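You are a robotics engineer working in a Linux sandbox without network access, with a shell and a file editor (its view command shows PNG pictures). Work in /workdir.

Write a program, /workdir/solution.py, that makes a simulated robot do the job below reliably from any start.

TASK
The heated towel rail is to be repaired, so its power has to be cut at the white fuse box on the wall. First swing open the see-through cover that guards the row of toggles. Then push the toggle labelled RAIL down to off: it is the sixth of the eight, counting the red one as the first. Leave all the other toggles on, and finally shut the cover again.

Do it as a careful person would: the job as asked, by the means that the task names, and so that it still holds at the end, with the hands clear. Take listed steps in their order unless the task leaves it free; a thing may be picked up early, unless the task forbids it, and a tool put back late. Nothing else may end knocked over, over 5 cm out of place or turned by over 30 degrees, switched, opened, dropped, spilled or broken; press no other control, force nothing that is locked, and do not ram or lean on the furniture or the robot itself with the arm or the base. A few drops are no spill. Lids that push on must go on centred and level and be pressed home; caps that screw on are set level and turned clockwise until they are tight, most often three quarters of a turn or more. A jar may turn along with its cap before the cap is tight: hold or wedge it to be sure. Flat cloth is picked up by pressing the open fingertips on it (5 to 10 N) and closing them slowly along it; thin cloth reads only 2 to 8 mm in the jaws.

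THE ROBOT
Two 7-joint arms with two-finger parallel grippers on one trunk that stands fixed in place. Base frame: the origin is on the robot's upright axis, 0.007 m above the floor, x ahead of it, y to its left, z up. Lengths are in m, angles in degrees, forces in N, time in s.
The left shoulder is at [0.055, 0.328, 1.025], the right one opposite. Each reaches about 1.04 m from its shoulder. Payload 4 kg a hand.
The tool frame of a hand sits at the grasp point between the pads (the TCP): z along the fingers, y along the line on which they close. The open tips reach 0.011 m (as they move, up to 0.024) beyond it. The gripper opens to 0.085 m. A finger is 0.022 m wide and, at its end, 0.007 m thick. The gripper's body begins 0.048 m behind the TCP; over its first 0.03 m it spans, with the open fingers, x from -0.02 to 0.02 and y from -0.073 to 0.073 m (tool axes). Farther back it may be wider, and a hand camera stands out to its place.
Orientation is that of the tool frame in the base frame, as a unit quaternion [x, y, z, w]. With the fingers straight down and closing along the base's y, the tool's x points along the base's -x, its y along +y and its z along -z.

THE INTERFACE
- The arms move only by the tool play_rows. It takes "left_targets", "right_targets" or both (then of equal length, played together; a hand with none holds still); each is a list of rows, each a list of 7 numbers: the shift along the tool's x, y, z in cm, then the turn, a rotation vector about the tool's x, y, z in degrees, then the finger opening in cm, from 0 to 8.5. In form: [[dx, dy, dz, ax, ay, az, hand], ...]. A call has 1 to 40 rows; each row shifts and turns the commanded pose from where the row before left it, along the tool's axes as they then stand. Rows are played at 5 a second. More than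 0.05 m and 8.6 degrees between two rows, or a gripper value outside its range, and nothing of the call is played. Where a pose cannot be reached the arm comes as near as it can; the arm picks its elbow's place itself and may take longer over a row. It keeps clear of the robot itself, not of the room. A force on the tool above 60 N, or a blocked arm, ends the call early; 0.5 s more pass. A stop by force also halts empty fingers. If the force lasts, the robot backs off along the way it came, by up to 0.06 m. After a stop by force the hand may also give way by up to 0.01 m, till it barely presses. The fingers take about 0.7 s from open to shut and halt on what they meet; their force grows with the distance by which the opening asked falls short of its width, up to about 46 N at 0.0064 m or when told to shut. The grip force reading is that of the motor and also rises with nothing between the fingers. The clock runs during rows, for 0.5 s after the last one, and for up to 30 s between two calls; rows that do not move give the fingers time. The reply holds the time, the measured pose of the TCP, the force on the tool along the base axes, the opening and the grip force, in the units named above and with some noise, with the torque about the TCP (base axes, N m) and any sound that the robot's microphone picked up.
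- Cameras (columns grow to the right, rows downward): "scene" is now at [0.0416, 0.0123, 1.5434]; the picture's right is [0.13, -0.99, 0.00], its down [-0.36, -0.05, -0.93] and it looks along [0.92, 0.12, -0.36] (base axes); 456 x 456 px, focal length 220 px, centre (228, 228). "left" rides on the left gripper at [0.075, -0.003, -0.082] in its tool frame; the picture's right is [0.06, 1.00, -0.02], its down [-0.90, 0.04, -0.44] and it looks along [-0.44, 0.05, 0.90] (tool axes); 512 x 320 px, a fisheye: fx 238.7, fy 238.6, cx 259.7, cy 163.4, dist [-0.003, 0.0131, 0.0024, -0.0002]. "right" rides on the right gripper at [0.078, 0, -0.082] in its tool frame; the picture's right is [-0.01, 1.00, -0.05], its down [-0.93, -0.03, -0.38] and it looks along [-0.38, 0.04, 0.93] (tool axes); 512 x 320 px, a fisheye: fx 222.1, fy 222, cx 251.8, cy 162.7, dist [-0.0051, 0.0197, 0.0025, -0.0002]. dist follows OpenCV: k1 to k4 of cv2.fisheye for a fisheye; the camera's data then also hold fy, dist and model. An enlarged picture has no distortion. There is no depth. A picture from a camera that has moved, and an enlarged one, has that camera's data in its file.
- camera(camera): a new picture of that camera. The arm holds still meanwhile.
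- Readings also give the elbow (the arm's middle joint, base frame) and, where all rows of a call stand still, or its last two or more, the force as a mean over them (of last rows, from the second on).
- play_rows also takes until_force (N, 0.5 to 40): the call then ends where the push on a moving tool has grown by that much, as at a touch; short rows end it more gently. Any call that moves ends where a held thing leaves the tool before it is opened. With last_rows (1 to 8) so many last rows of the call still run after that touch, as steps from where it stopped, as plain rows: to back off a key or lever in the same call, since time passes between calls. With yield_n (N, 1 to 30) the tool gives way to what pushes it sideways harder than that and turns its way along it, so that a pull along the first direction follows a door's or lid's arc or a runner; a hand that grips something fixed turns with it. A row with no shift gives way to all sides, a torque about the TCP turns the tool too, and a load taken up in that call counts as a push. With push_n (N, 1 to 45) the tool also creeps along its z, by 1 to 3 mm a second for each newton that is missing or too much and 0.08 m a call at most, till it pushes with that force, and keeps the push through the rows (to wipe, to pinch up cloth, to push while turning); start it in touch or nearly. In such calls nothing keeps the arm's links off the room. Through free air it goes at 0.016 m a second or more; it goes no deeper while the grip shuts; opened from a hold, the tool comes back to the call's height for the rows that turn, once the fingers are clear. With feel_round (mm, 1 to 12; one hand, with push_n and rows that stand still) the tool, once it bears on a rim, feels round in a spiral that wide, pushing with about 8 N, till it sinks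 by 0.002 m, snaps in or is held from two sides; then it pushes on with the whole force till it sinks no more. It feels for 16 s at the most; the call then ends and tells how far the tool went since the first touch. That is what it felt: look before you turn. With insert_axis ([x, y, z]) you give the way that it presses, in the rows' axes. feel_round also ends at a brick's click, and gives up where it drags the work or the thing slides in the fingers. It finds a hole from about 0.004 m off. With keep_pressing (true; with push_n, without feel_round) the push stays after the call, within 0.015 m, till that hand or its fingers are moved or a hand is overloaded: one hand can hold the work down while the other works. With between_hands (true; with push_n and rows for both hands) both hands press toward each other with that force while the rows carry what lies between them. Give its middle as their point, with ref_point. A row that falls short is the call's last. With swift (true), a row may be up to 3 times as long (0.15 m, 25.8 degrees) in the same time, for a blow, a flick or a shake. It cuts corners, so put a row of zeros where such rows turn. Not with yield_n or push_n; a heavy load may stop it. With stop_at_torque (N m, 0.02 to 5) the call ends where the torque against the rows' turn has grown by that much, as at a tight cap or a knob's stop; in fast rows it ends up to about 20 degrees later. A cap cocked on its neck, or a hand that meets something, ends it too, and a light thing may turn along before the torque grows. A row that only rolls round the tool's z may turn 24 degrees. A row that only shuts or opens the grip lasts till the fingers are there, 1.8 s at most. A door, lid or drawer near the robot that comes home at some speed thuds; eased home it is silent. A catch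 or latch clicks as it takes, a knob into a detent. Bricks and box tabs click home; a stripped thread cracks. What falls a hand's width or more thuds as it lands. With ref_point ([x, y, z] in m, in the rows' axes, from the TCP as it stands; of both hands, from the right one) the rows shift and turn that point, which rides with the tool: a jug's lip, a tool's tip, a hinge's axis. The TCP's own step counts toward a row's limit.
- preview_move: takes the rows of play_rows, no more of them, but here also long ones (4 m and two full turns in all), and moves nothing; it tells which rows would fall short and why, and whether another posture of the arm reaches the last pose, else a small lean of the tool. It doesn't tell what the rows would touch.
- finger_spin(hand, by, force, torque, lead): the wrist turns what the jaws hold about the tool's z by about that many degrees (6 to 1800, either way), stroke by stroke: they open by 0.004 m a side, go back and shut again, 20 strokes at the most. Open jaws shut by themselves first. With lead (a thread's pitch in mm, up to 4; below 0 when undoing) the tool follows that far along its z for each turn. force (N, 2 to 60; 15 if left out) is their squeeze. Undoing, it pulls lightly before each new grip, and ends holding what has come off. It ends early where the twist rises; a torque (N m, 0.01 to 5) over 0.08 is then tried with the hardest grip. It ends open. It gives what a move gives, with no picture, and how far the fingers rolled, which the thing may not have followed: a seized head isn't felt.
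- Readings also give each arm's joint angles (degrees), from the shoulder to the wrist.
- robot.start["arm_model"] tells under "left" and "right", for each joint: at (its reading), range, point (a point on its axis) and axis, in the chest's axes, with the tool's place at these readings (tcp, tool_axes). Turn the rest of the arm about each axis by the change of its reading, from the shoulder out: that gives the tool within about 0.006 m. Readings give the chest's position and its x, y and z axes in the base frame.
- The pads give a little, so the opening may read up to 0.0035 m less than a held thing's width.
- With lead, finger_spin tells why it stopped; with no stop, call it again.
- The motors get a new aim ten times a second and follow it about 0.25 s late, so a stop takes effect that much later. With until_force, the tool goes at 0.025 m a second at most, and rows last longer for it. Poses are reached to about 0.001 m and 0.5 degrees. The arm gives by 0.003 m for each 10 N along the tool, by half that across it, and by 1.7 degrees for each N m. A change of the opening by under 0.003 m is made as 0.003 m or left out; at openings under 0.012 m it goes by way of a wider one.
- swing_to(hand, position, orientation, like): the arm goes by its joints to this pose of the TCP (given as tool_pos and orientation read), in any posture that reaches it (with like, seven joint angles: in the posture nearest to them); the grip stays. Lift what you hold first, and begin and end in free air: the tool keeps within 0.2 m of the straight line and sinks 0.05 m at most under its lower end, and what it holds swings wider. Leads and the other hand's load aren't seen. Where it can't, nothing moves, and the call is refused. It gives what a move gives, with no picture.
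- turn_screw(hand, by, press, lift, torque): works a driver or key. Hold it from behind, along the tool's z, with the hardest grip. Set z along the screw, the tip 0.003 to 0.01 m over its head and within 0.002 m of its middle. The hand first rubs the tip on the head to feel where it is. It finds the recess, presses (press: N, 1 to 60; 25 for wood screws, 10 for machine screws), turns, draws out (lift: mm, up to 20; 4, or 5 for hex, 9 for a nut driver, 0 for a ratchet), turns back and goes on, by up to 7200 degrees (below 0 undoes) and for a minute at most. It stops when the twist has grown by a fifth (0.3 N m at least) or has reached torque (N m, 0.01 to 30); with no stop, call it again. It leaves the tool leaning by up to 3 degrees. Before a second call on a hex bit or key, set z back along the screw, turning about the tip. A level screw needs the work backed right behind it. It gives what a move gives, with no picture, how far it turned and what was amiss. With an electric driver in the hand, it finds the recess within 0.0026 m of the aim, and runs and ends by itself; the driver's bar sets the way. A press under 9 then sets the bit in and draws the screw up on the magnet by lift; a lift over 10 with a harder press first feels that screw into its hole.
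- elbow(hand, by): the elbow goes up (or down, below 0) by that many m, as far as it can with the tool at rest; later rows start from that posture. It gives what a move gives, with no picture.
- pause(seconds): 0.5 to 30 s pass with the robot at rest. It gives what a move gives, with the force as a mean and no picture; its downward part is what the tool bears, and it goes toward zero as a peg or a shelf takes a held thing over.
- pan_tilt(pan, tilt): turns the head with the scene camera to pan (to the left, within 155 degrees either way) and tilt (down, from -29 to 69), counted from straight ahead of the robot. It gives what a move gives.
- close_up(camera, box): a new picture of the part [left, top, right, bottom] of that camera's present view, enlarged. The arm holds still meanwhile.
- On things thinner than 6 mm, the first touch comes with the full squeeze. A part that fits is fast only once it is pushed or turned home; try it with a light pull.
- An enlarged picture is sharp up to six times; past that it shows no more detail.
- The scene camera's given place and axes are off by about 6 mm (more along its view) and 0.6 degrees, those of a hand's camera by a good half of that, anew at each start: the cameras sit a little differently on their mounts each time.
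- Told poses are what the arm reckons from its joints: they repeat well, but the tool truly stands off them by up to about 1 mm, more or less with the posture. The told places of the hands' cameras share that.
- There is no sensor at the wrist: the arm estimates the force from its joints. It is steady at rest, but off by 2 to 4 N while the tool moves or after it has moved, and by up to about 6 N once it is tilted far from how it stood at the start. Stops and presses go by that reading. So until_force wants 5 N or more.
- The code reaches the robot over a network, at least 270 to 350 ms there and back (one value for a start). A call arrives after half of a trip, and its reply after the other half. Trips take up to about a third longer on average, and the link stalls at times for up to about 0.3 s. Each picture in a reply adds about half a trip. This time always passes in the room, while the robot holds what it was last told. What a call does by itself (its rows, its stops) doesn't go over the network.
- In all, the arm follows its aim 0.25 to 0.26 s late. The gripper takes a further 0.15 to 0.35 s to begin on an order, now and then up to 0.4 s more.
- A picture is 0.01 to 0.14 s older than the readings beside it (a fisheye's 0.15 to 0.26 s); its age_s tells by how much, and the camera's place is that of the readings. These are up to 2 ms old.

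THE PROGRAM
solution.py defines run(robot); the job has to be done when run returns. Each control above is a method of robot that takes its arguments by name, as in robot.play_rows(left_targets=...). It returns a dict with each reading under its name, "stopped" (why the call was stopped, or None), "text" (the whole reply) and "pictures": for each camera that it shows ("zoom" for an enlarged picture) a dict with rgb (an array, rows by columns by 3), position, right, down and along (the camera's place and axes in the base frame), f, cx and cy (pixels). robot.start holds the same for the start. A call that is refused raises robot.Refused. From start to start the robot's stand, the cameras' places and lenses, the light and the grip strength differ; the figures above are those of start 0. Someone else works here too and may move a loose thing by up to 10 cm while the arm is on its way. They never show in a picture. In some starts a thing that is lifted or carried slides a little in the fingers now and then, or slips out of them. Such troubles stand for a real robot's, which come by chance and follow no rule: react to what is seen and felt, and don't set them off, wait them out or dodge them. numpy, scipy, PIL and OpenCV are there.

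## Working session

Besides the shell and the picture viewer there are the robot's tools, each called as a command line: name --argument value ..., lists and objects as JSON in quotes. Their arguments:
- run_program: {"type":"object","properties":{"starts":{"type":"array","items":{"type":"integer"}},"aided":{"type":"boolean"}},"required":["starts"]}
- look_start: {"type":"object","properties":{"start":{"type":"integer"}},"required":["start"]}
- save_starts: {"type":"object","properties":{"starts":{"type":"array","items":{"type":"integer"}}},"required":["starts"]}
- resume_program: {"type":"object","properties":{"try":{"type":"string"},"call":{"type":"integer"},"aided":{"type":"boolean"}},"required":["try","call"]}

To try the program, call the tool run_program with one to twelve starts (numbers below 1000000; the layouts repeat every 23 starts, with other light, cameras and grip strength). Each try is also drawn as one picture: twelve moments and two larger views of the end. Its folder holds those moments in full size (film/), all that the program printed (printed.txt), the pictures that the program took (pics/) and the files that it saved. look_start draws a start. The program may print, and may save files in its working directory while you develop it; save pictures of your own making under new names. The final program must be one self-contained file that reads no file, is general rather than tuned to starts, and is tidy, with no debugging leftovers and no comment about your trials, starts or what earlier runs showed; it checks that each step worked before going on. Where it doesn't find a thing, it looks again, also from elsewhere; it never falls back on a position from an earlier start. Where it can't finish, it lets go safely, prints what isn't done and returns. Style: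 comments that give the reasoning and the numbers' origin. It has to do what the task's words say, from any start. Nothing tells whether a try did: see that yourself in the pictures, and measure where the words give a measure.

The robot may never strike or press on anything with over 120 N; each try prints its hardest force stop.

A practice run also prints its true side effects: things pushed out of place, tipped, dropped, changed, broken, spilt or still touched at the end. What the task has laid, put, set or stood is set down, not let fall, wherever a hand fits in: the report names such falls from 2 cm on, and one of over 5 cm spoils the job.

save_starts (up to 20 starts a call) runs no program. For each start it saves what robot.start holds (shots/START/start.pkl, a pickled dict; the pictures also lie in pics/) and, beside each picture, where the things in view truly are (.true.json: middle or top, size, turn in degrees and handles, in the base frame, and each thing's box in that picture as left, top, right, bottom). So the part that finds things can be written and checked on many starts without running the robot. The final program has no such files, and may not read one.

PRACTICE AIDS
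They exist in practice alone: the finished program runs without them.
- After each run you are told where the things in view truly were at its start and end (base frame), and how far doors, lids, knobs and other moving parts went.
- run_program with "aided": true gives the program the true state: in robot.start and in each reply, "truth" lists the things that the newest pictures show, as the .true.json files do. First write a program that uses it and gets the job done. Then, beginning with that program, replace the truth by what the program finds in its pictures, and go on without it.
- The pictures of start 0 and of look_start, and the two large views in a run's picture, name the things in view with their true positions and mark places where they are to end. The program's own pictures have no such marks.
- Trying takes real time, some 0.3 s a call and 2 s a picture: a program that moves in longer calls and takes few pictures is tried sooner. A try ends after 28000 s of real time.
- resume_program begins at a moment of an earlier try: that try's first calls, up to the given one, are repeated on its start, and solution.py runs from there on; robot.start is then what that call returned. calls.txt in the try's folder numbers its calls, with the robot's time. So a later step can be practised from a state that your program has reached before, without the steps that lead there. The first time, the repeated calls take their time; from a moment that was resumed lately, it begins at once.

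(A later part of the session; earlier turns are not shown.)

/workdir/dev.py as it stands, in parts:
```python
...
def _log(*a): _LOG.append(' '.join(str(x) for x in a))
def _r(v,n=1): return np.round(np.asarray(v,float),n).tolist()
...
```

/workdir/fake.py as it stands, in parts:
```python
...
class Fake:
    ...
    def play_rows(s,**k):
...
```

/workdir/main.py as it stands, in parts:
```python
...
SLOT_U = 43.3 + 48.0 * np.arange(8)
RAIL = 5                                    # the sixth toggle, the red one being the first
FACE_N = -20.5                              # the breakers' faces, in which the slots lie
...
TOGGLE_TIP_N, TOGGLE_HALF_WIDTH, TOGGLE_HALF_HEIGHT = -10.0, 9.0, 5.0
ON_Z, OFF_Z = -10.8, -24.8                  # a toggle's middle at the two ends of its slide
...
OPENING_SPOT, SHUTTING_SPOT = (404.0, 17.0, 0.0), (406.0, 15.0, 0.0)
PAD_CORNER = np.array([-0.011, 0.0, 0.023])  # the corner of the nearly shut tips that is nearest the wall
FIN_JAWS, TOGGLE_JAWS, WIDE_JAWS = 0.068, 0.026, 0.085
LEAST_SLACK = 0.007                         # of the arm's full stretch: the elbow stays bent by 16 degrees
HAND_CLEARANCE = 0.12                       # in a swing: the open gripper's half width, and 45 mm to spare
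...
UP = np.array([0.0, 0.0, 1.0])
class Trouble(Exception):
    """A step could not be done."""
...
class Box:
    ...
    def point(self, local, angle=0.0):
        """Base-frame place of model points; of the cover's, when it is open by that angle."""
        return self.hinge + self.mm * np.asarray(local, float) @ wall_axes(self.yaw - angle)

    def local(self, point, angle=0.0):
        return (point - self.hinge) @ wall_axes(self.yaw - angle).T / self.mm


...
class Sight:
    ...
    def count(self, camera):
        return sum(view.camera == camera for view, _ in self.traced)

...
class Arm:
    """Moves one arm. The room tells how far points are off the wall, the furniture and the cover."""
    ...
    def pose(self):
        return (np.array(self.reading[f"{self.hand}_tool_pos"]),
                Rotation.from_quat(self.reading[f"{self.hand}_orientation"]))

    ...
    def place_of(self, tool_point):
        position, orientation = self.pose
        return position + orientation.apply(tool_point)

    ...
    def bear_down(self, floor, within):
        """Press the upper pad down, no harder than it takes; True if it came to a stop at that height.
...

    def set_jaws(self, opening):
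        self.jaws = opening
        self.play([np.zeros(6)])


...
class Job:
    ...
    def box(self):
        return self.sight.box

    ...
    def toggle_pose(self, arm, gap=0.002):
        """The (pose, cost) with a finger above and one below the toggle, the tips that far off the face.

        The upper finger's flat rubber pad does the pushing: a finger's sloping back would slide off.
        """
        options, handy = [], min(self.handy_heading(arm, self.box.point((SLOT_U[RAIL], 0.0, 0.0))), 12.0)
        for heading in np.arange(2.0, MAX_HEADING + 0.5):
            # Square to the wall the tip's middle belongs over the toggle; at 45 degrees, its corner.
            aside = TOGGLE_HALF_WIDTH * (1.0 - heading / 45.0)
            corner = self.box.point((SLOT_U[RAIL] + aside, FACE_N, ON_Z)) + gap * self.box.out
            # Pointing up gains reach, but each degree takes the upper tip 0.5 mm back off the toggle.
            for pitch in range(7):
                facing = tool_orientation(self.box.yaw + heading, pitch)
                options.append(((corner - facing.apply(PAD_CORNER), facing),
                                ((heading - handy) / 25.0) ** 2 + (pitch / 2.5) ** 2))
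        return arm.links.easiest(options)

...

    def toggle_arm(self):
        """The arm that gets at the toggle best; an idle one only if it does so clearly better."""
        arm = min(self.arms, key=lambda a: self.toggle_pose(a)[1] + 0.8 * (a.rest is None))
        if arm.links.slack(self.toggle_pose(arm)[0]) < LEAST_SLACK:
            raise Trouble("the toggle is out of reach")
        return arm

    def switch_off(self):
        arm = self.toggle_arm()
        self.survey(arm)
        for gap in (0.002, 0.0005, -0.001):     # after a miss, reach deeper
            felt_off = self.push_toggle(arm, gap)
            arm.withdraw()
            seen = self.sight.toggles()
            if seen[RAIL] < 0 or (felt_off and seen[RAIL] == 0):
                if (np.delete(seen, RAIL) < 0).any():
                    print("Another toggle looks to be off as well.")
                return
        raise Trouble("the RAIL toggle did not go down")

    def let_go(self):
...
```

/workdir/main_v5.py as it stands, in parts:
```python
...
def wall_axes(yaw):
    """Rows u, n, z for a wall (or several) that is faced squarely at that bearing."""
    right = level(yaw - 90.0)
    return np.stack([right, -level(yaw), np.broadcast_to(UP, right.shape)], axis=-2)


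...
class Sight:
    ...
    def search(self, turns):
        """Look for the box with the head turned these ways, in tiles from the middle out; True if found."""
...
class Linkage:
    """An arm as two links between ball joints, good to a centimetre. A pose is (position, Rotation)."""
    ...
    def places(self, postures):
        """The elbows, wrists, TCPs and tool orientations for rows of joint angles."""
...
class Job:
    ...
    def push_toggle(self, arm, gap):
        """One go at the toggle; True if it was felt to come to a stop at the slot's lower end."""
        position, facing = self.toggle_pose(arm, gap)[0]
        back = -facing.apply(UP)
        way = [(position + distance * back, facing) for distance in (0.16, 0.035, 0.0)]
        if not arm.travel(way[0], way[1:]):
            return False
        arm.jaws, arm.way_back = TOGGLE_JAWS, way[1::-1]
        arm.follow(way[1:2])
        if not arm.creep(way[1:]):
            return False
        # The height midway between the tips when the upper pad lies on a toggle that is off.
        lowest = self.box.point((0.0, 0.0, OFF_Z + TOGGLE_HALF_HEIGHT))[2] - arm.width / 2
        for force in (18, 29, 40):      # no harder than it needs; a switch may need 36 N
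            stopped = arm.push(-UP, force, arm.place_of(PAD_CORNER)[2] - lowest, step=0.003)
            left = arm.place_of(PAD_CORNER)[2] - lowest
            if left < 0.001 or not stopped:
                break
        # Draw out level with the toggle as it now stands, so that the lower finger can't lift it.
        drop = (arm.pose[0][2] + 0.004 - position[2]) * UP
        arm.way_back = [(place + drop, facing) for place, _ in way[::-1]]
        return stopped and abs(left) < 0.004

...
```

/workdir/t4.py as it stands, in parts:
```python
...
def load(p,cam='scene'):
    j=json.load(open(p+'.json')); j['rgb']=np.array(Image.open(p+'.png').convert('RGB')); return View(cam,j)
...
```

resume_program --try "038_start1007" --call 90 --aided true

```text
start 1007: the program ran to its end; ended at 168 s after 6 calls; force stops 0; side effects: fuses rail is still touched; picture: runs/042_start1007/film.png
truly, at the start (base frame, m): fuse box cover middle [0.763, -0.159, 1.353], turned to 16.4 degrees (shut 0.0, open 110.0); key safe door middle [0.517, -0.492, 1.258], turned to 0.0 degrees (shut 0.0, open 110.0); wind-up torch switch middle [0.549, -0.403, 0.771], slid to 0.0 (shut 0.0, open 0.013); shoe dryer timer middle [0.477, -0.335, 0.734], turned to 0.0 degrees (shut 0.0, open 180.0); torch crank middle [0.611, -0.462, 0.781], turned to 0.0 degrees (shut 0.0, open 360.0); wind-up torch middle [0.58, -0.433, 0.745], turned -133.0 degrees
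truly, at the end (base frame, m): fuse box cover middle [0.803, 0.099, 1.353], turned to 95.7 degrees (shut 0.0, open 110.0); towel rail breaker middle [0.764, -0.259, 1.337], slid to 0.008 (shut 0.0, open 0.013); laundry breaker middle [0.795, -0.226, 1.342], slid to 0.0132 (shut 0.0, open 0.013); store sockets breaker middle [0.733, -0.292, 1.342], slid to 0.0132 (shut 0.0, open 0.013); bench sockets breaker middle [0.827, -0.193, 1.342], slid to 0.0132 (shut 0.0, open 0.013); boiler breaker middle [0.702, -0.325, 1.342], slid to 0.0132 (shut 0.0, open 0.013); lights breaker middle [0.858, -0.16, 1.342], slid to 0.0132 (shut 0.0, open 0.013); rcd switch middle [0.889, -0.127, 1.342], slid to 0.0132 (shut 0.0, open 0.013); rcd test button middle [0.894, -0.132, 1.4], slid to -0.0 (shut 0.0, open 0.003); key safe door middle [0.517, -0.492, 1.258], turned to 0.0 degrees (shut 0.0, open 110.0); shoe dryer timer middle [0.477, -0.335, 0.734], turned to 0.0 degrees (shut 0.0, open 180.0); torch crank middle [0.611, -0.462, 0.781], turned to 0.0 degrees (shut 0.0, open 360.0); wind-up torch middle [0.58, -0.433, 0.745], turned -133.0 degrees
truly, parts that move: fuse box cover turns from 0 (shut) to 110 (open) degrees: 16.4 at the start, 16.4 to 95.7 on the way, 95.7 at the end; key safe door turns from 0 (shut) to 110 (open) degrees: 0 at the start, 0 to 0 on the way, 0 at the end; wind-up torch switch slides from 0 (shut) to 13 (open) mm: 0 at the start, 0 to 0 on the way, 0 at the end; shoe dryer timer turns from 0 (shut) to 180 (open) degrees: 0 at the start, 0 to 0 on the way, 0 at the end; torch crank turns from 0 (shut) to 360 (open) degrees: 0 at the start, 0 to 0 on the way, 0 at the end; towel rail breaker slides from 0 (shut) to 13 (open) mm: 13.2 at the start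, 8 to 13.2 on the way, 8 at the end; laundry breaker slides from 0 (shut) to 13 (open) mm: 13.2 at the start, 13.2 to 13.2 on the way, 13.2 at the end; store sockets breaker slides from 0 (shut) to 13 (open) mm: 13.2 at the start, 13.2 to 13.2 on the way, 13.2 at the end
left [-2.0, 1.7, -1.1] [25.2, 45.1, -37.5, 48.1, -81.4, -11.2, 17.1]
30 159.7 lag 18.8 [  0.1   0.8 -11.2] [5.9, -6.2, 17.3] 0.0268 6.9 [0.013] [22.6, 46.6, -43.1, 51.5, -58.1, -13.6, -2.0] 
44 161.5 lag 32.2 [  0.2   0.7 -11.8] [11.7, -12.1, 29.7] 0.0275 13.1 [0.013] [21.4, 47.6, -46.8, 52.4, -51.1, -15.5, -6.0] 
44 162.9 lag 33.9 [ -0.2   1.3 -10.1] [11.9, -10.8, 28.9] 0.0211 13.4 [0.0116] [21.2, 47.7, -47.1, 52.4, -50.4, -15.4, -6.2] 
44 164.3 lag 34.6 [-0.8  1.3 -9.4] [10.2, -10.2, 29.2] 0.0161 13.8 [0.0097] [21.1, 47.8, -47.6, 52.6, -49.5, -16.0, -6.7] 
44 165.6 lag 35.1 [-0.9  1.4 -8.9] [9.4, -10.4, 28.4] 0.0121 14.1 [0.0081] [21.0, 47.7, -47.6, 52.6, -49.7, -15.8, -6.6] 
44 167.4 lag 35.0 [-0.9  1.4 -9. ] [9.1, -10.3, 28.4] 0.0121 14.3 [0.008] [21.0, 47.7, -47.6, 52.6, -49.6, -15.8, -6.6]
```

```bash
cd /workdir && cat > solution.py <<'E'
import numpy as np
from scipy.spatial.transform import Rotation
def run(robot):
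    r=robot.start
    h='right' if r['right_grip_width']<0.03 else 'left'
    R=Rotation.from_quat(r[h+'_orientation']); p0=np.array(r[h+'_tool_pos'])
    print(h,r[h+'_force'],r[h+'_joint angles']); c=0
    def show(r):
        p=1000*(r[h+'_tool_pos']-p0)
        print(c,r['clock'],'lag %.1f'%(c+p[2]),p.round(1),r[h+'_force'],r[h+'_grip_width'],r[h+'_gripper_force'],[x['now'] for x in r['truth'] if 'towel' in x['name']],(r['stopped'] or '')[:60])
    r=robot.play_rows(**{h+'_targets':[[0,0,0,0,0,0,3.6]]})
    for d in [30,14,6,4,4,4]:
        c+=d
        r=robot.play_rows(**{h+'_targets':[[*R.inv().apply([0,0,-d/50]),0,0,0,3.6]]*5}); show(r)
    for w in (3.0,2.4,1.8,1.2):
        r=robot.play_rows(**{h+'_targets':[[0,0,0,0,0,0,w]]}); show(r)
        if r['stopped']: break
    r=robot.pause(seconds=1); show(r)
E
```

```text
(no output)
```

resume_program --try "038_start1007" --call 90 --aided true

```text
start 1007: the program ran to its end; ended at 175 s after 10 calls; force stops 0; side effects: fuses rail is still touched; picture: runs/043_start1007/film.png
truly, at the start (base frame, m): fuse box cover middle [0.763, -0.159, 1.353], turned to 16.4 degrees (shut 0.0, open 110.0); key safe door middle [0.517, -0.492, 1.258], turned to 0.0 degrees (shut 0.0, open 110.0); wind-up torch switch middle [0.549, -0.403, 0.771], slid to 0.0 (shut 0.0, open 0.013); shoe dryer timer middle [0.477, -0.335, 0.734], turned to 0.0 degrees (shut 0.0, open 180.0); torch crank middle [0.611, -0.462, 0.781], turned to 0.0 degrees (shut 0.0, open 360.0); wind-up torch middle [0.58, -0.433, 0.745], turned -133.0 degrees
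truly, at the end (base frame, m): fuse box cover middle [0.803, 0.099, 1.353], turned to 95.7 degrees (shut 0.0, open 110.0); towel rail breaker middle [0.764, -0.259, 1.329], slid to -0.0 (shut 0.0, open 0.013); laundry breaker middle [0.795, -0.226, 1.342], slid to 0.0132 (shut 0.0, open 0.013); store sockets breaker middle [0.733, -0.292, 1.342], slid to 0.0132 (shut 0.0, open 0.013); bench sockets breaker middle [0.827, -0.193, 1.342], slid to 0.0132 (shut 0.0, open 0.013); boiler breaker middle [0.702, -0.325, 1.342], slid to 0.0132 (shut 0.0, open 0.013); lights breaker middle [0.858, -0.16, 1.342], slid to 0.0132 (shut 0.0, open 0.013); rcd switch middle [0.889, -0.127, 1.342], slid to 0.0132 (shut 0.0, open 0.013); rcd test button middle [0.894, -0.132, 1.4], slid to -0.0 (shut 0.0, open 0.003); key safe door middle [0.517, -0.492, 1.258], turned to 0.0 degrees (shut 0.0, open 110.0); shoe dryer timer middle [0.477, -0.335, 0.734], turned to 0.0 degrees (shut 0.0, open 180.0); torch crank middle [0.611, -0.462, 0.781], turned to 0.0 degrees (shut 0.0, open 360.0); wind-up torch middle [0.58, -0.433, 0.745], turned -133.0 degrees
truly, parts that move: fuse box cover turns from 0 (shut) to 110 (open) degrees: 16.4 at the start, 16.4 to 95.7 on the way, 95.7 at the end; key safe door turns from 0 (shut) to 110 (open) degrees: 0 at the start, 0 to 0 on the way, 0 at the end; wind-up torch switch slides from 0 (shut) to 13 (open) mm: 0 at the start, 0 to 0 on the way, 0 at the end; shoe dryer timer turns from 0 (shut) to 180 (open) degrees: 0 at the start, 0 to 0 on the way, 0 at the end; torch crank turns from 0 (shut) to 360 (open) degrees: 0 at the start, 0 to 0 on the way, 0 at the end; towel rail breaker slides from 0 (shut) to 13 (open) mm: 13.2 at the start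, -0 to 13.2 on the way, -0 at the end; laundry breaker slides from 0 (shut) to 13 (open) mm: 13.2 at the start, 13.2 to 13.2 on the way, 13.2 at the end; store sockets breaker slides from 0 (shut) to 13 (open) mm: 13.2 at the start, 13.2 to 13.2 on the way, 13.2 at the end
left [-2.0, 1.7, -1.1] [25.2, 45.1, -37.5, 48.1, -81.4, -11.2, 17.1]
30 160.9 lag 14.4 [ -0.6   0.5 -15.6] [3.8, -5.9, 13.7] 0.0367 5.1 [0.0131] 
44 162.7 lag 27.8 [ -0.2   0.4 -16.2] [9.6, -10.8, 25.5] 0.0372 9.9 [0.0131] 
50 164.5 lag 33.4 [ -0.2   0.4 -16.6] [12.3, -13.4, 31.0] 0.0376 11.6 [0.013] 
54 166.3 lag 33.7 [ -0.3   0.6 -20.3] [11.9, -13.4, 31.8] 0.0376 12.9 [0.0095] 
58 168.2 lag 34.4 [ -0.3   0.5 -23.6] [11.3, -13.7, 31.9] 0.0376 12.8 [0.0059] 
62 170.0 lag 34.4 [ -0.1   0.5 -27.6] [11.2, -12.5, 31.2] 0.0376 12.9 [0.0021] 
62 171.4 lag 35.3 [ -1.1   1.1 -26.7] [8.8, -11.6, 29.0] 0.0312 13.3 [-0.0] 
62 173.3 lag 39.3 [ -1.1   1.3 -22.7] [-0.9, 0.0, 0.0] 0.0244 0.4 [-0.0] stopped in row 1 (left hand): the arm was blocked (hand on s
62 175.1 lag 39.1 [ -1.2   1.4 -22.9] [-0.3, 0.1, 1.3] 0.0244 1.3 [-0.0]
```

```bash
cd /workdir && cat > solution.py <<'E'
import numpy as np
from scipy.spatial.transform import Rotation
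def run(robot):
    r=robot.start
    h='right' if r['right_grip_width']<0.03 else 'left'
    R=Rotation.from_quat(r[h+'_orientation']); p0=np.array(r[h+'_tool_pos'])
    print(h,r[h+'_force'],r[h+'_joint angles']); c=0
    def show(tag,r):
        p=1000*(r[h+'_tool_pos']-p0)
        print(tag,r['clock'],p.round(1),r[h+'_force'],r[h+'_grip_width'],[x['now'] for x in r['truth'] if 'towel' in x['name']],r[h+'_joint angles'],(r['stopped'] or '')[:70])
    def go(v,n,**k):
        return robot.play_rows(**{h+'_targets':[[*Rotation.from_quat(r[h+'_orientation']).inv().apply(np.array(v)/10/n),0,0,0,2.6]]*n},**k)
    out=np.array([.709,-.587,0])/.92
    r=go([0,0,-14],2); show('touch',r)
    r=go(8*out+[0,0,-56],7); show('soft shove',r)
    for step in (1.5,3,6,10):
        n=int(60/step)
        r=go([0,0,-n*step],n); show(step,r)
E
```

```text
(no output)
```

resume_program --try "038_start1007" --call 90 --aided true

```text
start 1007: the program ran to its end; ended at 181 s after 6 calls; force stops 3, the hardest at 65 N; side effects: none; picture: runs/044_start1007/film.png
truly, at the start (base frame, m): fuse box cover middle [0.763, -0.159, 1.353], turned to 16.4 degrees (shut 0.0, open 110.0); key safe door middle [0.517, -0.492, 1.258], turned to 0.0 degrees (shut 0.0, open 110.0); wind-up torch switch middle [0.549, -0.403, 0.771], slid to 0.0 (shut 0.0, open 0.013); shoe dryer timer middle [0.477, -0.335, 0.734], turned to 0.0 degrees (shut 0.0, open 180.0); torch crank middle [0.611, -0.462, 0.781], turned to 0.0 degrees (shut 0.0, open 360.0); wind-up torch middle [0.58, -0.433, 0.745], turned -133.0 degrees
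truly, at the end (base frame, m): fuse box cover middle [0.803, 0.099, 1.353], turned to 95.7 degrees (shut 0.0, open 110.0); towel rail breaker middle [0.764, -0.259, 1.329], slid to -0.0 (shut 0.0, open 0.013); laundry breaker middle [0.795, -0.226, 1.342], slid to 0.0132 (shut 0.0, open 0.013); store sockets breaker middle [0.733, -0.292, 1.342], slid to 0.0132 (shut 0.0, open 0.013); bench sockets breaker middle [0.827, -0.193, 1.342], slid to 0.0132 (shut 0.0, open 0.013); boiler breaker middle [0.702, -0.325, 1.342], slid to 0.0132 (shut 0.0, open 0.013); lights breaker middle [0.858, -0.16, 1.342], slid to 0.0132 (shut 0.0, open 0.013); rcd switch middle [0.889, -0.127, 1.342], slid to 0.0132 (shut 0.0, open 0.013); rcd test button middle [0.894, -0.132, 1.4], slid to -0.0 (shut 0.0, open 0.003); key safe door middle [0.517, -0.492, 1.258], turned to 0.0 degrees (shut 0.0, open 110.0); shoe dryer timer middle [0.477, -0.335, 0.734], turned to 0.0 degrees (shut 0.0, open 180.0); torch crank middle [0.611, -0.462, 0.781], turned to 0.0 degrees (shut 0.0, open 360.0); wind-up torch middle [0.58, -0.433, 0.745], turned -133.0 degrees
truly, parts that move: fuse box cover turns from 0 (shut) to 110 (open) degrees: 16.4 at the start, 16.4 to 95.7 on the way, 95.7 at the end; key safe door turns from 0 (shut) to 110 (open) degrees: 0 at the start, 0 to 0 on the way, 0 at the end; wind-up torch switch slides from 0 (shut) to 13 (open) mm: 0 at the start, 0 to 0 on the way, 0 at the end; shoe dryer timer turns from 0 (shut) to 180 (open) degrees: 0 at the start, 0 to 0 on the way, 0 at the end; torch crank turns from 0 (shut) to 360 (open) degrees: 0 at the start, 0 to 0 on the way, 0 at the end; towel rail breaker slides from 0 (shut) to 13 (open) mm: 13.2 at the start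, -0 to 13.2 on the way, -0 at the end; laundry breaker slides from 0 (shut) to 13 (open) mm: 13.2 at the start, 13.2 to 13.2 on the way, 13.2 at the end; store sockets breaker slides from 0 (shut) to 13 (open) mm: 13.2 at the start, 13.2 to 13.2 on the way, 13.2 at the end
left [-2.0, 1.7, -1.1] [25.2, 45.1, -37.5, 48.1, -81.4, -11.2, 17.1]
touch 159.2 [  0.6   1.1 -10.2] [-1.6, 0.3, 3.3] 0.026 [0.0131] [24.3, 45.5, -38.7, 50.3, -68.7, -11.6, 5.2] 
soft shove 161.9 [  1.7   0.3 -23.8] [-1.8, 0.4, 2.7] 0.026 [-0.0] [19.1, 50.4, -53.2, 54.7, -38.7, -19.3, -12.5] stopped in row 7 (left hand): the arm was blocked (hand on something o
1.5 170.9 [  1.6   0.7 -24.8] [-0.4, 0.0, 1.4] 0.026 [-0.0] [17.3, 54.1, -60.2, 57.2, -23.5, -25.6, -20.3] stopped in row 40 (left hand): the force on the tool passed its limit 
3 176.0 [  0.6   2.  -26.5] [-0.8, -1.1, 3.7] 0.0264 [-0.0] [16.4, 57.4, -64.2, 59.4, -11.5, -31.5, -26.6] stopped in row 20 (left hand): the force on the tool passed its limit 
6 178.8 [ -0.9   3.4 -28.6] [-1.1, -1.2, 3.0] 0.0264 [-0.0] [16.4, 60.0, -66.1, 60.7, -3.4, -36.6, -31.3] stopped in row 10 (left hand): the force on the tool passed its limit 
10 180.8 [ -0.1   4.  -90.1] [-2.7, 1.5, 1.6] 0.0255 [-0.0] [15.0, 64.6, -66.0, 65.7, 3.3, -42.1, -34.9]
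```

```bash
cd /workdir && cp main_v5.py solution.py && cat > tq.py <<'E'
import re,pickle,glob,numpy as np
import main_v5 as M
st=pickle.load(open(sorted(glob.glob('shots/*/start.pkl'))[0],'rb'))
LK={h:M.Linkage(st,h) for h in M.HANDS}
def jac(h,q):
    q=np.array(q,float); n=q+np.vstack([np.zeros(7),np.degrees(1e-4)*np.eye(7)])
    _,_,tips,tools=LK[h].places(n); p=tips+tools.apply([0,0,0.02])
    return (p[1:]-p[0])/1e-4
if __name__=='__main__':
  np.set_printoptions(precision=1,suppress=True,linewidth=150)
  for s in (1007,2008,2058,33):
    d='runs/038_start%d'%s
    D=pickle.load(open(d+'/data.pkl','rb')); yaw=[x for x in D if x[0]=='toggle'][0][3][1]
    L=open(d+'/log.txt').read().split('\n')
    for i,l in enumerate(L):
        if 'blocked' in l:
            x=L[i-1]; m=re.search(r'F (\[.*?\]) w \S+ q (\[.*?\])',x); h='left' if x.split()[0]=='l' else 'right'
            F=(np.array(eval(m[1]))-np.array(eval(re.search(r'F (\[.*?\])',L[i+1])[1])))@M.wall_axes(yaw); q=eval(m[2])
            print(s,q,F,jac(h,q)@F)
  for h,q,F in [('left',[21,47.7,-47.6,52.6,-49.6,-15.8,-6.6],(13.5,-15,33)),('left',[17.3,54.1,-60.2,57.2,-23.5,-25.6,-20.3],(20,-22,52)),('left',[19.1, 50.4, -53.2, 54.7, -38.7, -19.3, -12.5],(8,-8,40)),('right',[32,34,25,46,58,25,20],(27,3.4,36))]:
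    print(q,F,jac(h,q)@np.array(F))
E
python3 tq.py
```

```text
Traceback (most recent call last):
  File "/workdir/tq.py", line 18, in <module>
    F=(np.array(eval(m[1]))-np.array(eval(re.search(r'F (\[.*?\])',L[i+1])[1])))@M.wall_axes(yaw); q=eval(m[2])
                                          ~~~~~~~~~~~~~~~~~~~~~~~~~~~~~~~~^^^
TypeError: 'NoneType' object is not subscriptable
```

```bash
cd /workdir && sed -i "s/L\[i+1\]/L[i+2]/" tq.py && python3 tq.py
```

```text
1007 [21, 48, -47, 52, -50, -15, -5] [ 7.2 -6.9 30. ] [  0.7 -23.6  -6.2 -16.1   2.5  -1.    0. ]
1007 [53, 43, 34, 53, -128, 16, 14] [ 7.9 -6.2 31. ] [ -0.4 -24.5   4.  -18.1  -2.7   2.4   0. ]
1007 [52, 43, 33, 53, -127, 16, 14] [ 5.8 -4.1 27. ] [ -0.5 -22.    3.5 -15.8  -2.3   2.    0. ]
2008 [32, 34, 25, 46, 58, 25, 19] [12.   0.4 33. ] [ -1.4 -20.9   5.5 -18.7   4.   -4.6   0. ]
2008 [33, 34, 26, 47, 59, 25, 17] [14.2  1.1 38. ] [ -1.2 -23.8   6.2 -21.6   4.7  -5.2  -0. ]
2058 [16, 32, 13, 39, 34, 19, 50] [16.9  1.9 31. ] [  0.4 -17.3   1.6 -16.9   1.7  -8.3  -0. ]
2058 [15, 32, 13, 40, 31, 17, 53] [16.2  1.2 35. ] [ -0.1 -21.2   2.1 -19.6   1.7  -9.4  -0. ]
2058 [13, 32, 9, 40, 37, 18, 49] [12.2 -0.7 36. ] [ -1.3 -24.3   2.8 -20.8   2.2  -8.9   0. ]
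33 [26, 43, 7, 42, -87, 13, -8] [ 9.  -5.3 26. ] [  0.6 -20.3  -0.6 -15.9  -1.9  -1.5  -0. ]
33 [27, 43, 9, 43, -91, 13, -6] [11.7 -8.3 26. ] [  1.8 -19.1  -1.  -15.9  -1.9  -0.7   0. ]
33 [28, 44, 13, 42, -93, 14, -7] [ 9.7 -4.7 30. ] [ -0.2 -24.2   0.4 -18.2  -2.3  -1.6   0. ]
[21, 47.7, -47.6, 52.6, -49.6, -15.8, -6.6] (13.5, -15, 33) [  2.7 -23.4  -7.  -17.2   2.9  -0.5  -0. ]
[17.3, 54.1, -60.2, 57.2, -23.5, -25.6, -20.3] (20, -22, 52) [  3.8 -37.2 -13.7 -22.9   6.5  -4.2   0. ]
[19.1, 50.4, -53.2, 54.7, -38.7, -19.3, -12.5] (8, -8, 40) [  0.9 -31.8  -9.6 -20.    4.2  -2.6  -0. ]
[32, 34, 25, 46, 58, 25, 20] (27, 3.4, 36) [ -1.  -17.    4.4 -19.6   4.   -6.6   0. ]
```

```bash
cd /workdir && cat > solution.py <<'E'
import numpy as np
from scipy.spatial.transform import Rotation
def run(robot):
    r=robot.start
    h='right' if r['right_grip_width']<0.03 else 'left'
    R=Rotation.from_quat(r[h+'_orientation']); p0=np.array(r[h+'_tool_pos'])
    print(h,r[h+'_force'])
    ax=R.inv().apply([0,0,-1.0]).tolist()
    def show(tag,r):
        t=robot.camera(camera=h)
        ex=[l[:300] for l in r['text'].split('\n') if not l.startswith(('left_','right_','clock','chest','head','left joints','right joints','stops so'))]
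        print(tag,r['clock'],(1000*(r[h+'_tool_pos']-p0)).round(1),r[h+'_force'],r[h+'_grip_width'],[x['now'] for x in t['truth'] if 'towel' in x['name']],[k for k in r if k not in robot.start],ex)
    r=robot.play_rows(**{h+'_targets':[[*R.inv().apply([0,0,-0.2]),0,0,0,2.6]]}); show('near',r)
    for f in (11,20,29,38,38):
        r=robot.play_rows(**{h+'_targets':[[0,0,0,0,0,0,2.6]]*20},push_n=f,insert_axis=ax); show(f,r)
    r=robot.play_rows(**{h+'_targets':[[0,0,0,0,0,0,2.6]]*2}); show('still',r)
    r=robot.play_rows(**{h+'_targets':[[*R.inv().apply([0,0,0.3]),0,0,0,2.6]]*5},until_force=5); show('up',r)
    r=robot.play_rows(**{h+'_targets':[[*R.inv().apply([0,0,0.3]),0,0,0,2.6]]*2}); show('up6',r)
E
```

```text
(no output)
```

resume_program --try "036_start2008" --call 116 --aided true

```text
start 2008: the program ran to its end; ended at 238 s after 18 calls; force stops 0; side effects: fuses rail is still touched; picture: runs/045_start2008/film.png
truly, at the start (base frame, m): fuse box cover middle [0.894, -0.092, 1.464], turned to 14.5 degrees (shut 0.0, open 110.0); key safe door middle [0.605, -0.434, 1.36], turned to 0.0 degrees (shut 0.0, open 110.0); shoe dryer timer middle [0.571, -0.261, 0.791], turned to 0.0 degrees (shut 0.0, open 180.0); key safe right wheel middle [0.551, -0.479, 1.492], turned to 0.0 degrees (shut 0.0, open 324.0); key safe middle wheel middle [0.603, -0.429, 1.492], turned to 0.0 degrees (shut 0.0, open 324.0); wind-up torch middle [0.677, -0.372, 0.803], turned -137.0 degrees; torch crank middle [0.709, -0.406, 0.841], turned to 0.0 degrees (shut 0.0, open 360.0)
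truly, at the end (base frame, m): fuse box cover middle [0.948, 0.19, 1.464], turned to 95.0 degrees (shut 0.0, open 110.0); towel rail breaker middle [0.887, -0.194, 1.438], slid to -0.0 (shut 0.0, open 0.014); store sockets breaker middle [0.851, -0.228, 1.452], slid to 0.0144 (shut 0.0, open 0.014); laundry breaker middle [0.923, -0.16, 1.452], slid to 0.0144 (shut 0.0, open 0.014); bench sockets breaker middle [0.958, -0.127, 1.452], slid to 0.0144 (shut 0.0, open 0.014); lights breaker middle [0.994, -0.093, 1.452], slid to 0.0144 (shut 0.0, open 0.014); rcd switch middle [1.03, -0.059, 1.452], slid to 0.0144 (shut 0.0, open 0.014); rcd test button middle [1.035, -0.064, 1.515], slid to -0.0 (shut 0.0, open 0.003); main switch middle [1.066, -0.025, 1.452], slid to 0.0144 (shut 0.0, open 0.014); key safe left wheel middle [0.655, -0.38, 1.492], turned to 0.0 degrees (shut 0.0, open 324.0); key safe middle wheel middle [0.603, -0.429, 1.492], turned to 0.0 degrees (shut 0.0, open 324.0); key safe door middle [0.605, -0.434, 1.36], turned to 0.0 degrees (shut 0.0, open 110.0); key safe right wheel middle [0.551, -0.479, 1.492], turned to 0.0 degrees (shut 0.0, open 324.0)
truly, parts that move: fuse box cover turns from 0 (shut) to 110 (open) degrees: 14.5 at the start, 14.5 to 95 on the way, 95 at the end; key safe door turns from 0 (shut) to 110 (open) degrees: 0 at the start, 0 to 0 on the way, 0 at the end; shoe dryer timer turns from 0 (shut) to 180 (open) degrees: 0 at the start, 0 to 0 on the way, 0 at the end; key safe right wheel turns from 0 (shut) to 324 (open) degrees: 0 at the start, 0 to 0 on the way, 0 at the end; key safe middle wheel turns from 0 (shut) to 324 (open) degrees: 0 at the start, 0 to 0 on the way, 0 at the end; torch crank turns from 0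 (shut) to 360 (open) degrees: 0 at the start, 0 to 0 on the way, 0 at the end; towel rail breaker slides from 0 (shut) to 14 (open) mm: 14.4 at the start, -0 to 14.4 on the way, -0 at the end; store sockets breaker slides from 0 (shut) to 14 (open) mm: 14.4 at the start, 14.4 to 14.4 on the way, 14.4 at the end
right [-4.9, 3.3, -3.8]
near 205.5 [ 1.1 -0.7 -3.1] [-4.8, 3.1, -3.2] 0.0256 [0.0144] [] []
11 210.8 [  1.3  -1.7 -10.4] [8.0, 4.5, 11.3] 0.0272 [0.0142] ['left_mean force', 'right_mean force'] []
20 216.1 [  1.5  -1.6 -11.4] [15.2, 6.1, 19.9] 0.0284 [0.014] ['left_mean force', 'right_mean force'] []
29 221.4 [  1.5  -1.8 -12.4] [22.1, 8.0, 29.6] 0.0296 [0.0138] ['left_mean force', 'right_mean force'] []
38 226.7 [  1.5  -2.  -27. ] [28.3, 7.9, 37.9] 0.0308 [-0.0] ['left_mean force', 'right_mean force'] []
38 232.0 [  1.4  -2.  -27. ] [28.4, 8.0, 37.9] 0.0308 [-0.0] ['left_mean force', 'right_mean force'] []
still 233.7 [  1.4  -2.  -27. ] [28.3, 8.0, 37.9] 0.0308 [-0.0] ['left_mean force', 'right_mean force'] []
up 235.9 [  1.2  -2.  -25.6] [17.0, 5.9, 21.8] 0.0288 [-0.0] [] []
up6 237.6 [  1.1  -1.9 -25.1] [12.5, 4.9, 15.8] 0.028 [-0.0] [] []
```

```bash
cd /workdir && cp main_v5.py main.py && python3 - <<'E'
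s=open('main.py').read()
def rep(a,b):
    global s
    assert s.count(a)==1,a
    s=s.replace(a,b)
rep('''PAD_CORNER = np.array([-0.011, 0.0, 0.023])  # the corner of the nearly shut tips that is nearest the wall
FIN_JAWS, TOGGLE_JAWS, WIDE_JAWS = 0.068, 0.026, 0.085
''','''FIN_JAWS, WIDE_JAWS = 0.068, 0.085
TOGGLE_JAWS = 0.036                         # a toggle anywhere on its slide, and 5 mm to spare on both sides
PAD_CORNER = np.array([-0.011, 0.0, 0.022])  # at that opening, the tips' corner that is nearest the wall
''')
rep('''    def set_jaws(self, opening):
''','''    def bear_down(self, floor):
        """Press the upper pad down ever harder, then lift it; True if it came to a stop at that height.

        The outstretched arm drags sideways nearly as hard as it presses. until_force would count that
        too and give up early; push_n counts only the push along its axis.
        """
        down = self.pose[1].inv().apply(-UP)
        unloaded, height = self.reading[f"{self.hand}_force"][2], np.inf
        for force in (14, 23, 32, 41, 41, 45, 45):      # a switch may need 36 N; the reading wanders by 4
            self.play([np.zeros(6)] * 12, push_n=float(min(unloaded + force, 45)), insert_axis=down.tolist())
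            before, height = height, self.place_of(PAD_CORNER)[2] + self.width / 2 - floor
            # The height is good to 3 mm, and the loaded pad may lie as much lower again.
            slipped, stalled = height < -0.006, height < 0.003 and before - height < 0.001
            if slipped or stalled:
                break
        # The arm is now sprung by up to 6 cm: ease off by the centimetre, till the hand follows.
        pressed, self.aim = self.pose[0][2], None
        for _ in range(8):
            if self.pose[0][2] < pressed + 0.006:
                self.play([np.append(-down, np.zeros(3))])
        return stalled and not slipped

    def set_jaws(self, opening):
''')
rep('''(SLOT_U[RAIL] + aside, FACE_N, ON_Z)) + gap''','''(SLOT_U[RAIL] + aside, FACE_N, (ON_Z + OFF_Z) / 2)) + gap''')
a=s.index("        # The height midway between the tips when"); b=s.index("    def toggle_arm(self):")
s=s[:a]+'''        felt_off = arm.bear_down(self.box.point((0.0, 0.0, OFF_Z + TOGGLE_HALF_HEIGHT))[2])
        # Draw out level with the toggle as it now stands, so that the lower finger can't lift it.
        drop = (arm.pose[0][2] - position[2]) * UP
        arm.way_back = [(place + drop, facing) for place, _ in way[1::-1]]
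        return felt_off

'''+s[b:]
rep('''            if seen[RAIL] < 0 or (felt_off and seen[RAIL] == 0):
                if (np.delete(seen, RAIL) < 0).any():
                    print("Another toggle looks to be off as well.")
                return
        raise Trouble("the RAIL toggle did not go down")
''','''            if felt_off and seen[RAIL] <= 0:    # only the feel tells that it has gone all the way
                break
        else:
            if seen[RAIL] >= 0:
                raise Trouble("the RAIL toggle did not go down")
            print("The RAIL toggle looks to be off, but it was not felt to come to its end.")
        if (np.delete(seen, RAIL) < 0).any():
            print("Another toggle looks to be off as well.")
''')
open('main.py','w').write(s)
E
awk 'length>116' main.py; cat main.py dev.py > solution.py; cat >> solution.py <<'E'
_bd=Arm.bear_down
def _bd2(s,floor):
    play=s.play
    def p(rows,**k):
        r=play(rows,**k); _log('  H',k.get('push_n'),'h %.1f'%(1000*(s.place_of(PAD_CORNER)[2]+s.width/2-floor)),'corner',_r(_T['job'].box.local(s.place_of(PAD_CORNER))),'|F| %.0f'%np.linalg.norm(s.reading[s.hand+'_force']),_T.get('towel rail breaker',{}).get('now'),(s.reading['stopped'] or '')[:60]); return r
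    s.play=p
    try: return _bd(s,floor)
    finally: del s.play
Arm.bear_down=_bd2
E
tail -9 solution.py > dev2.py
```

```text
(no output)
```

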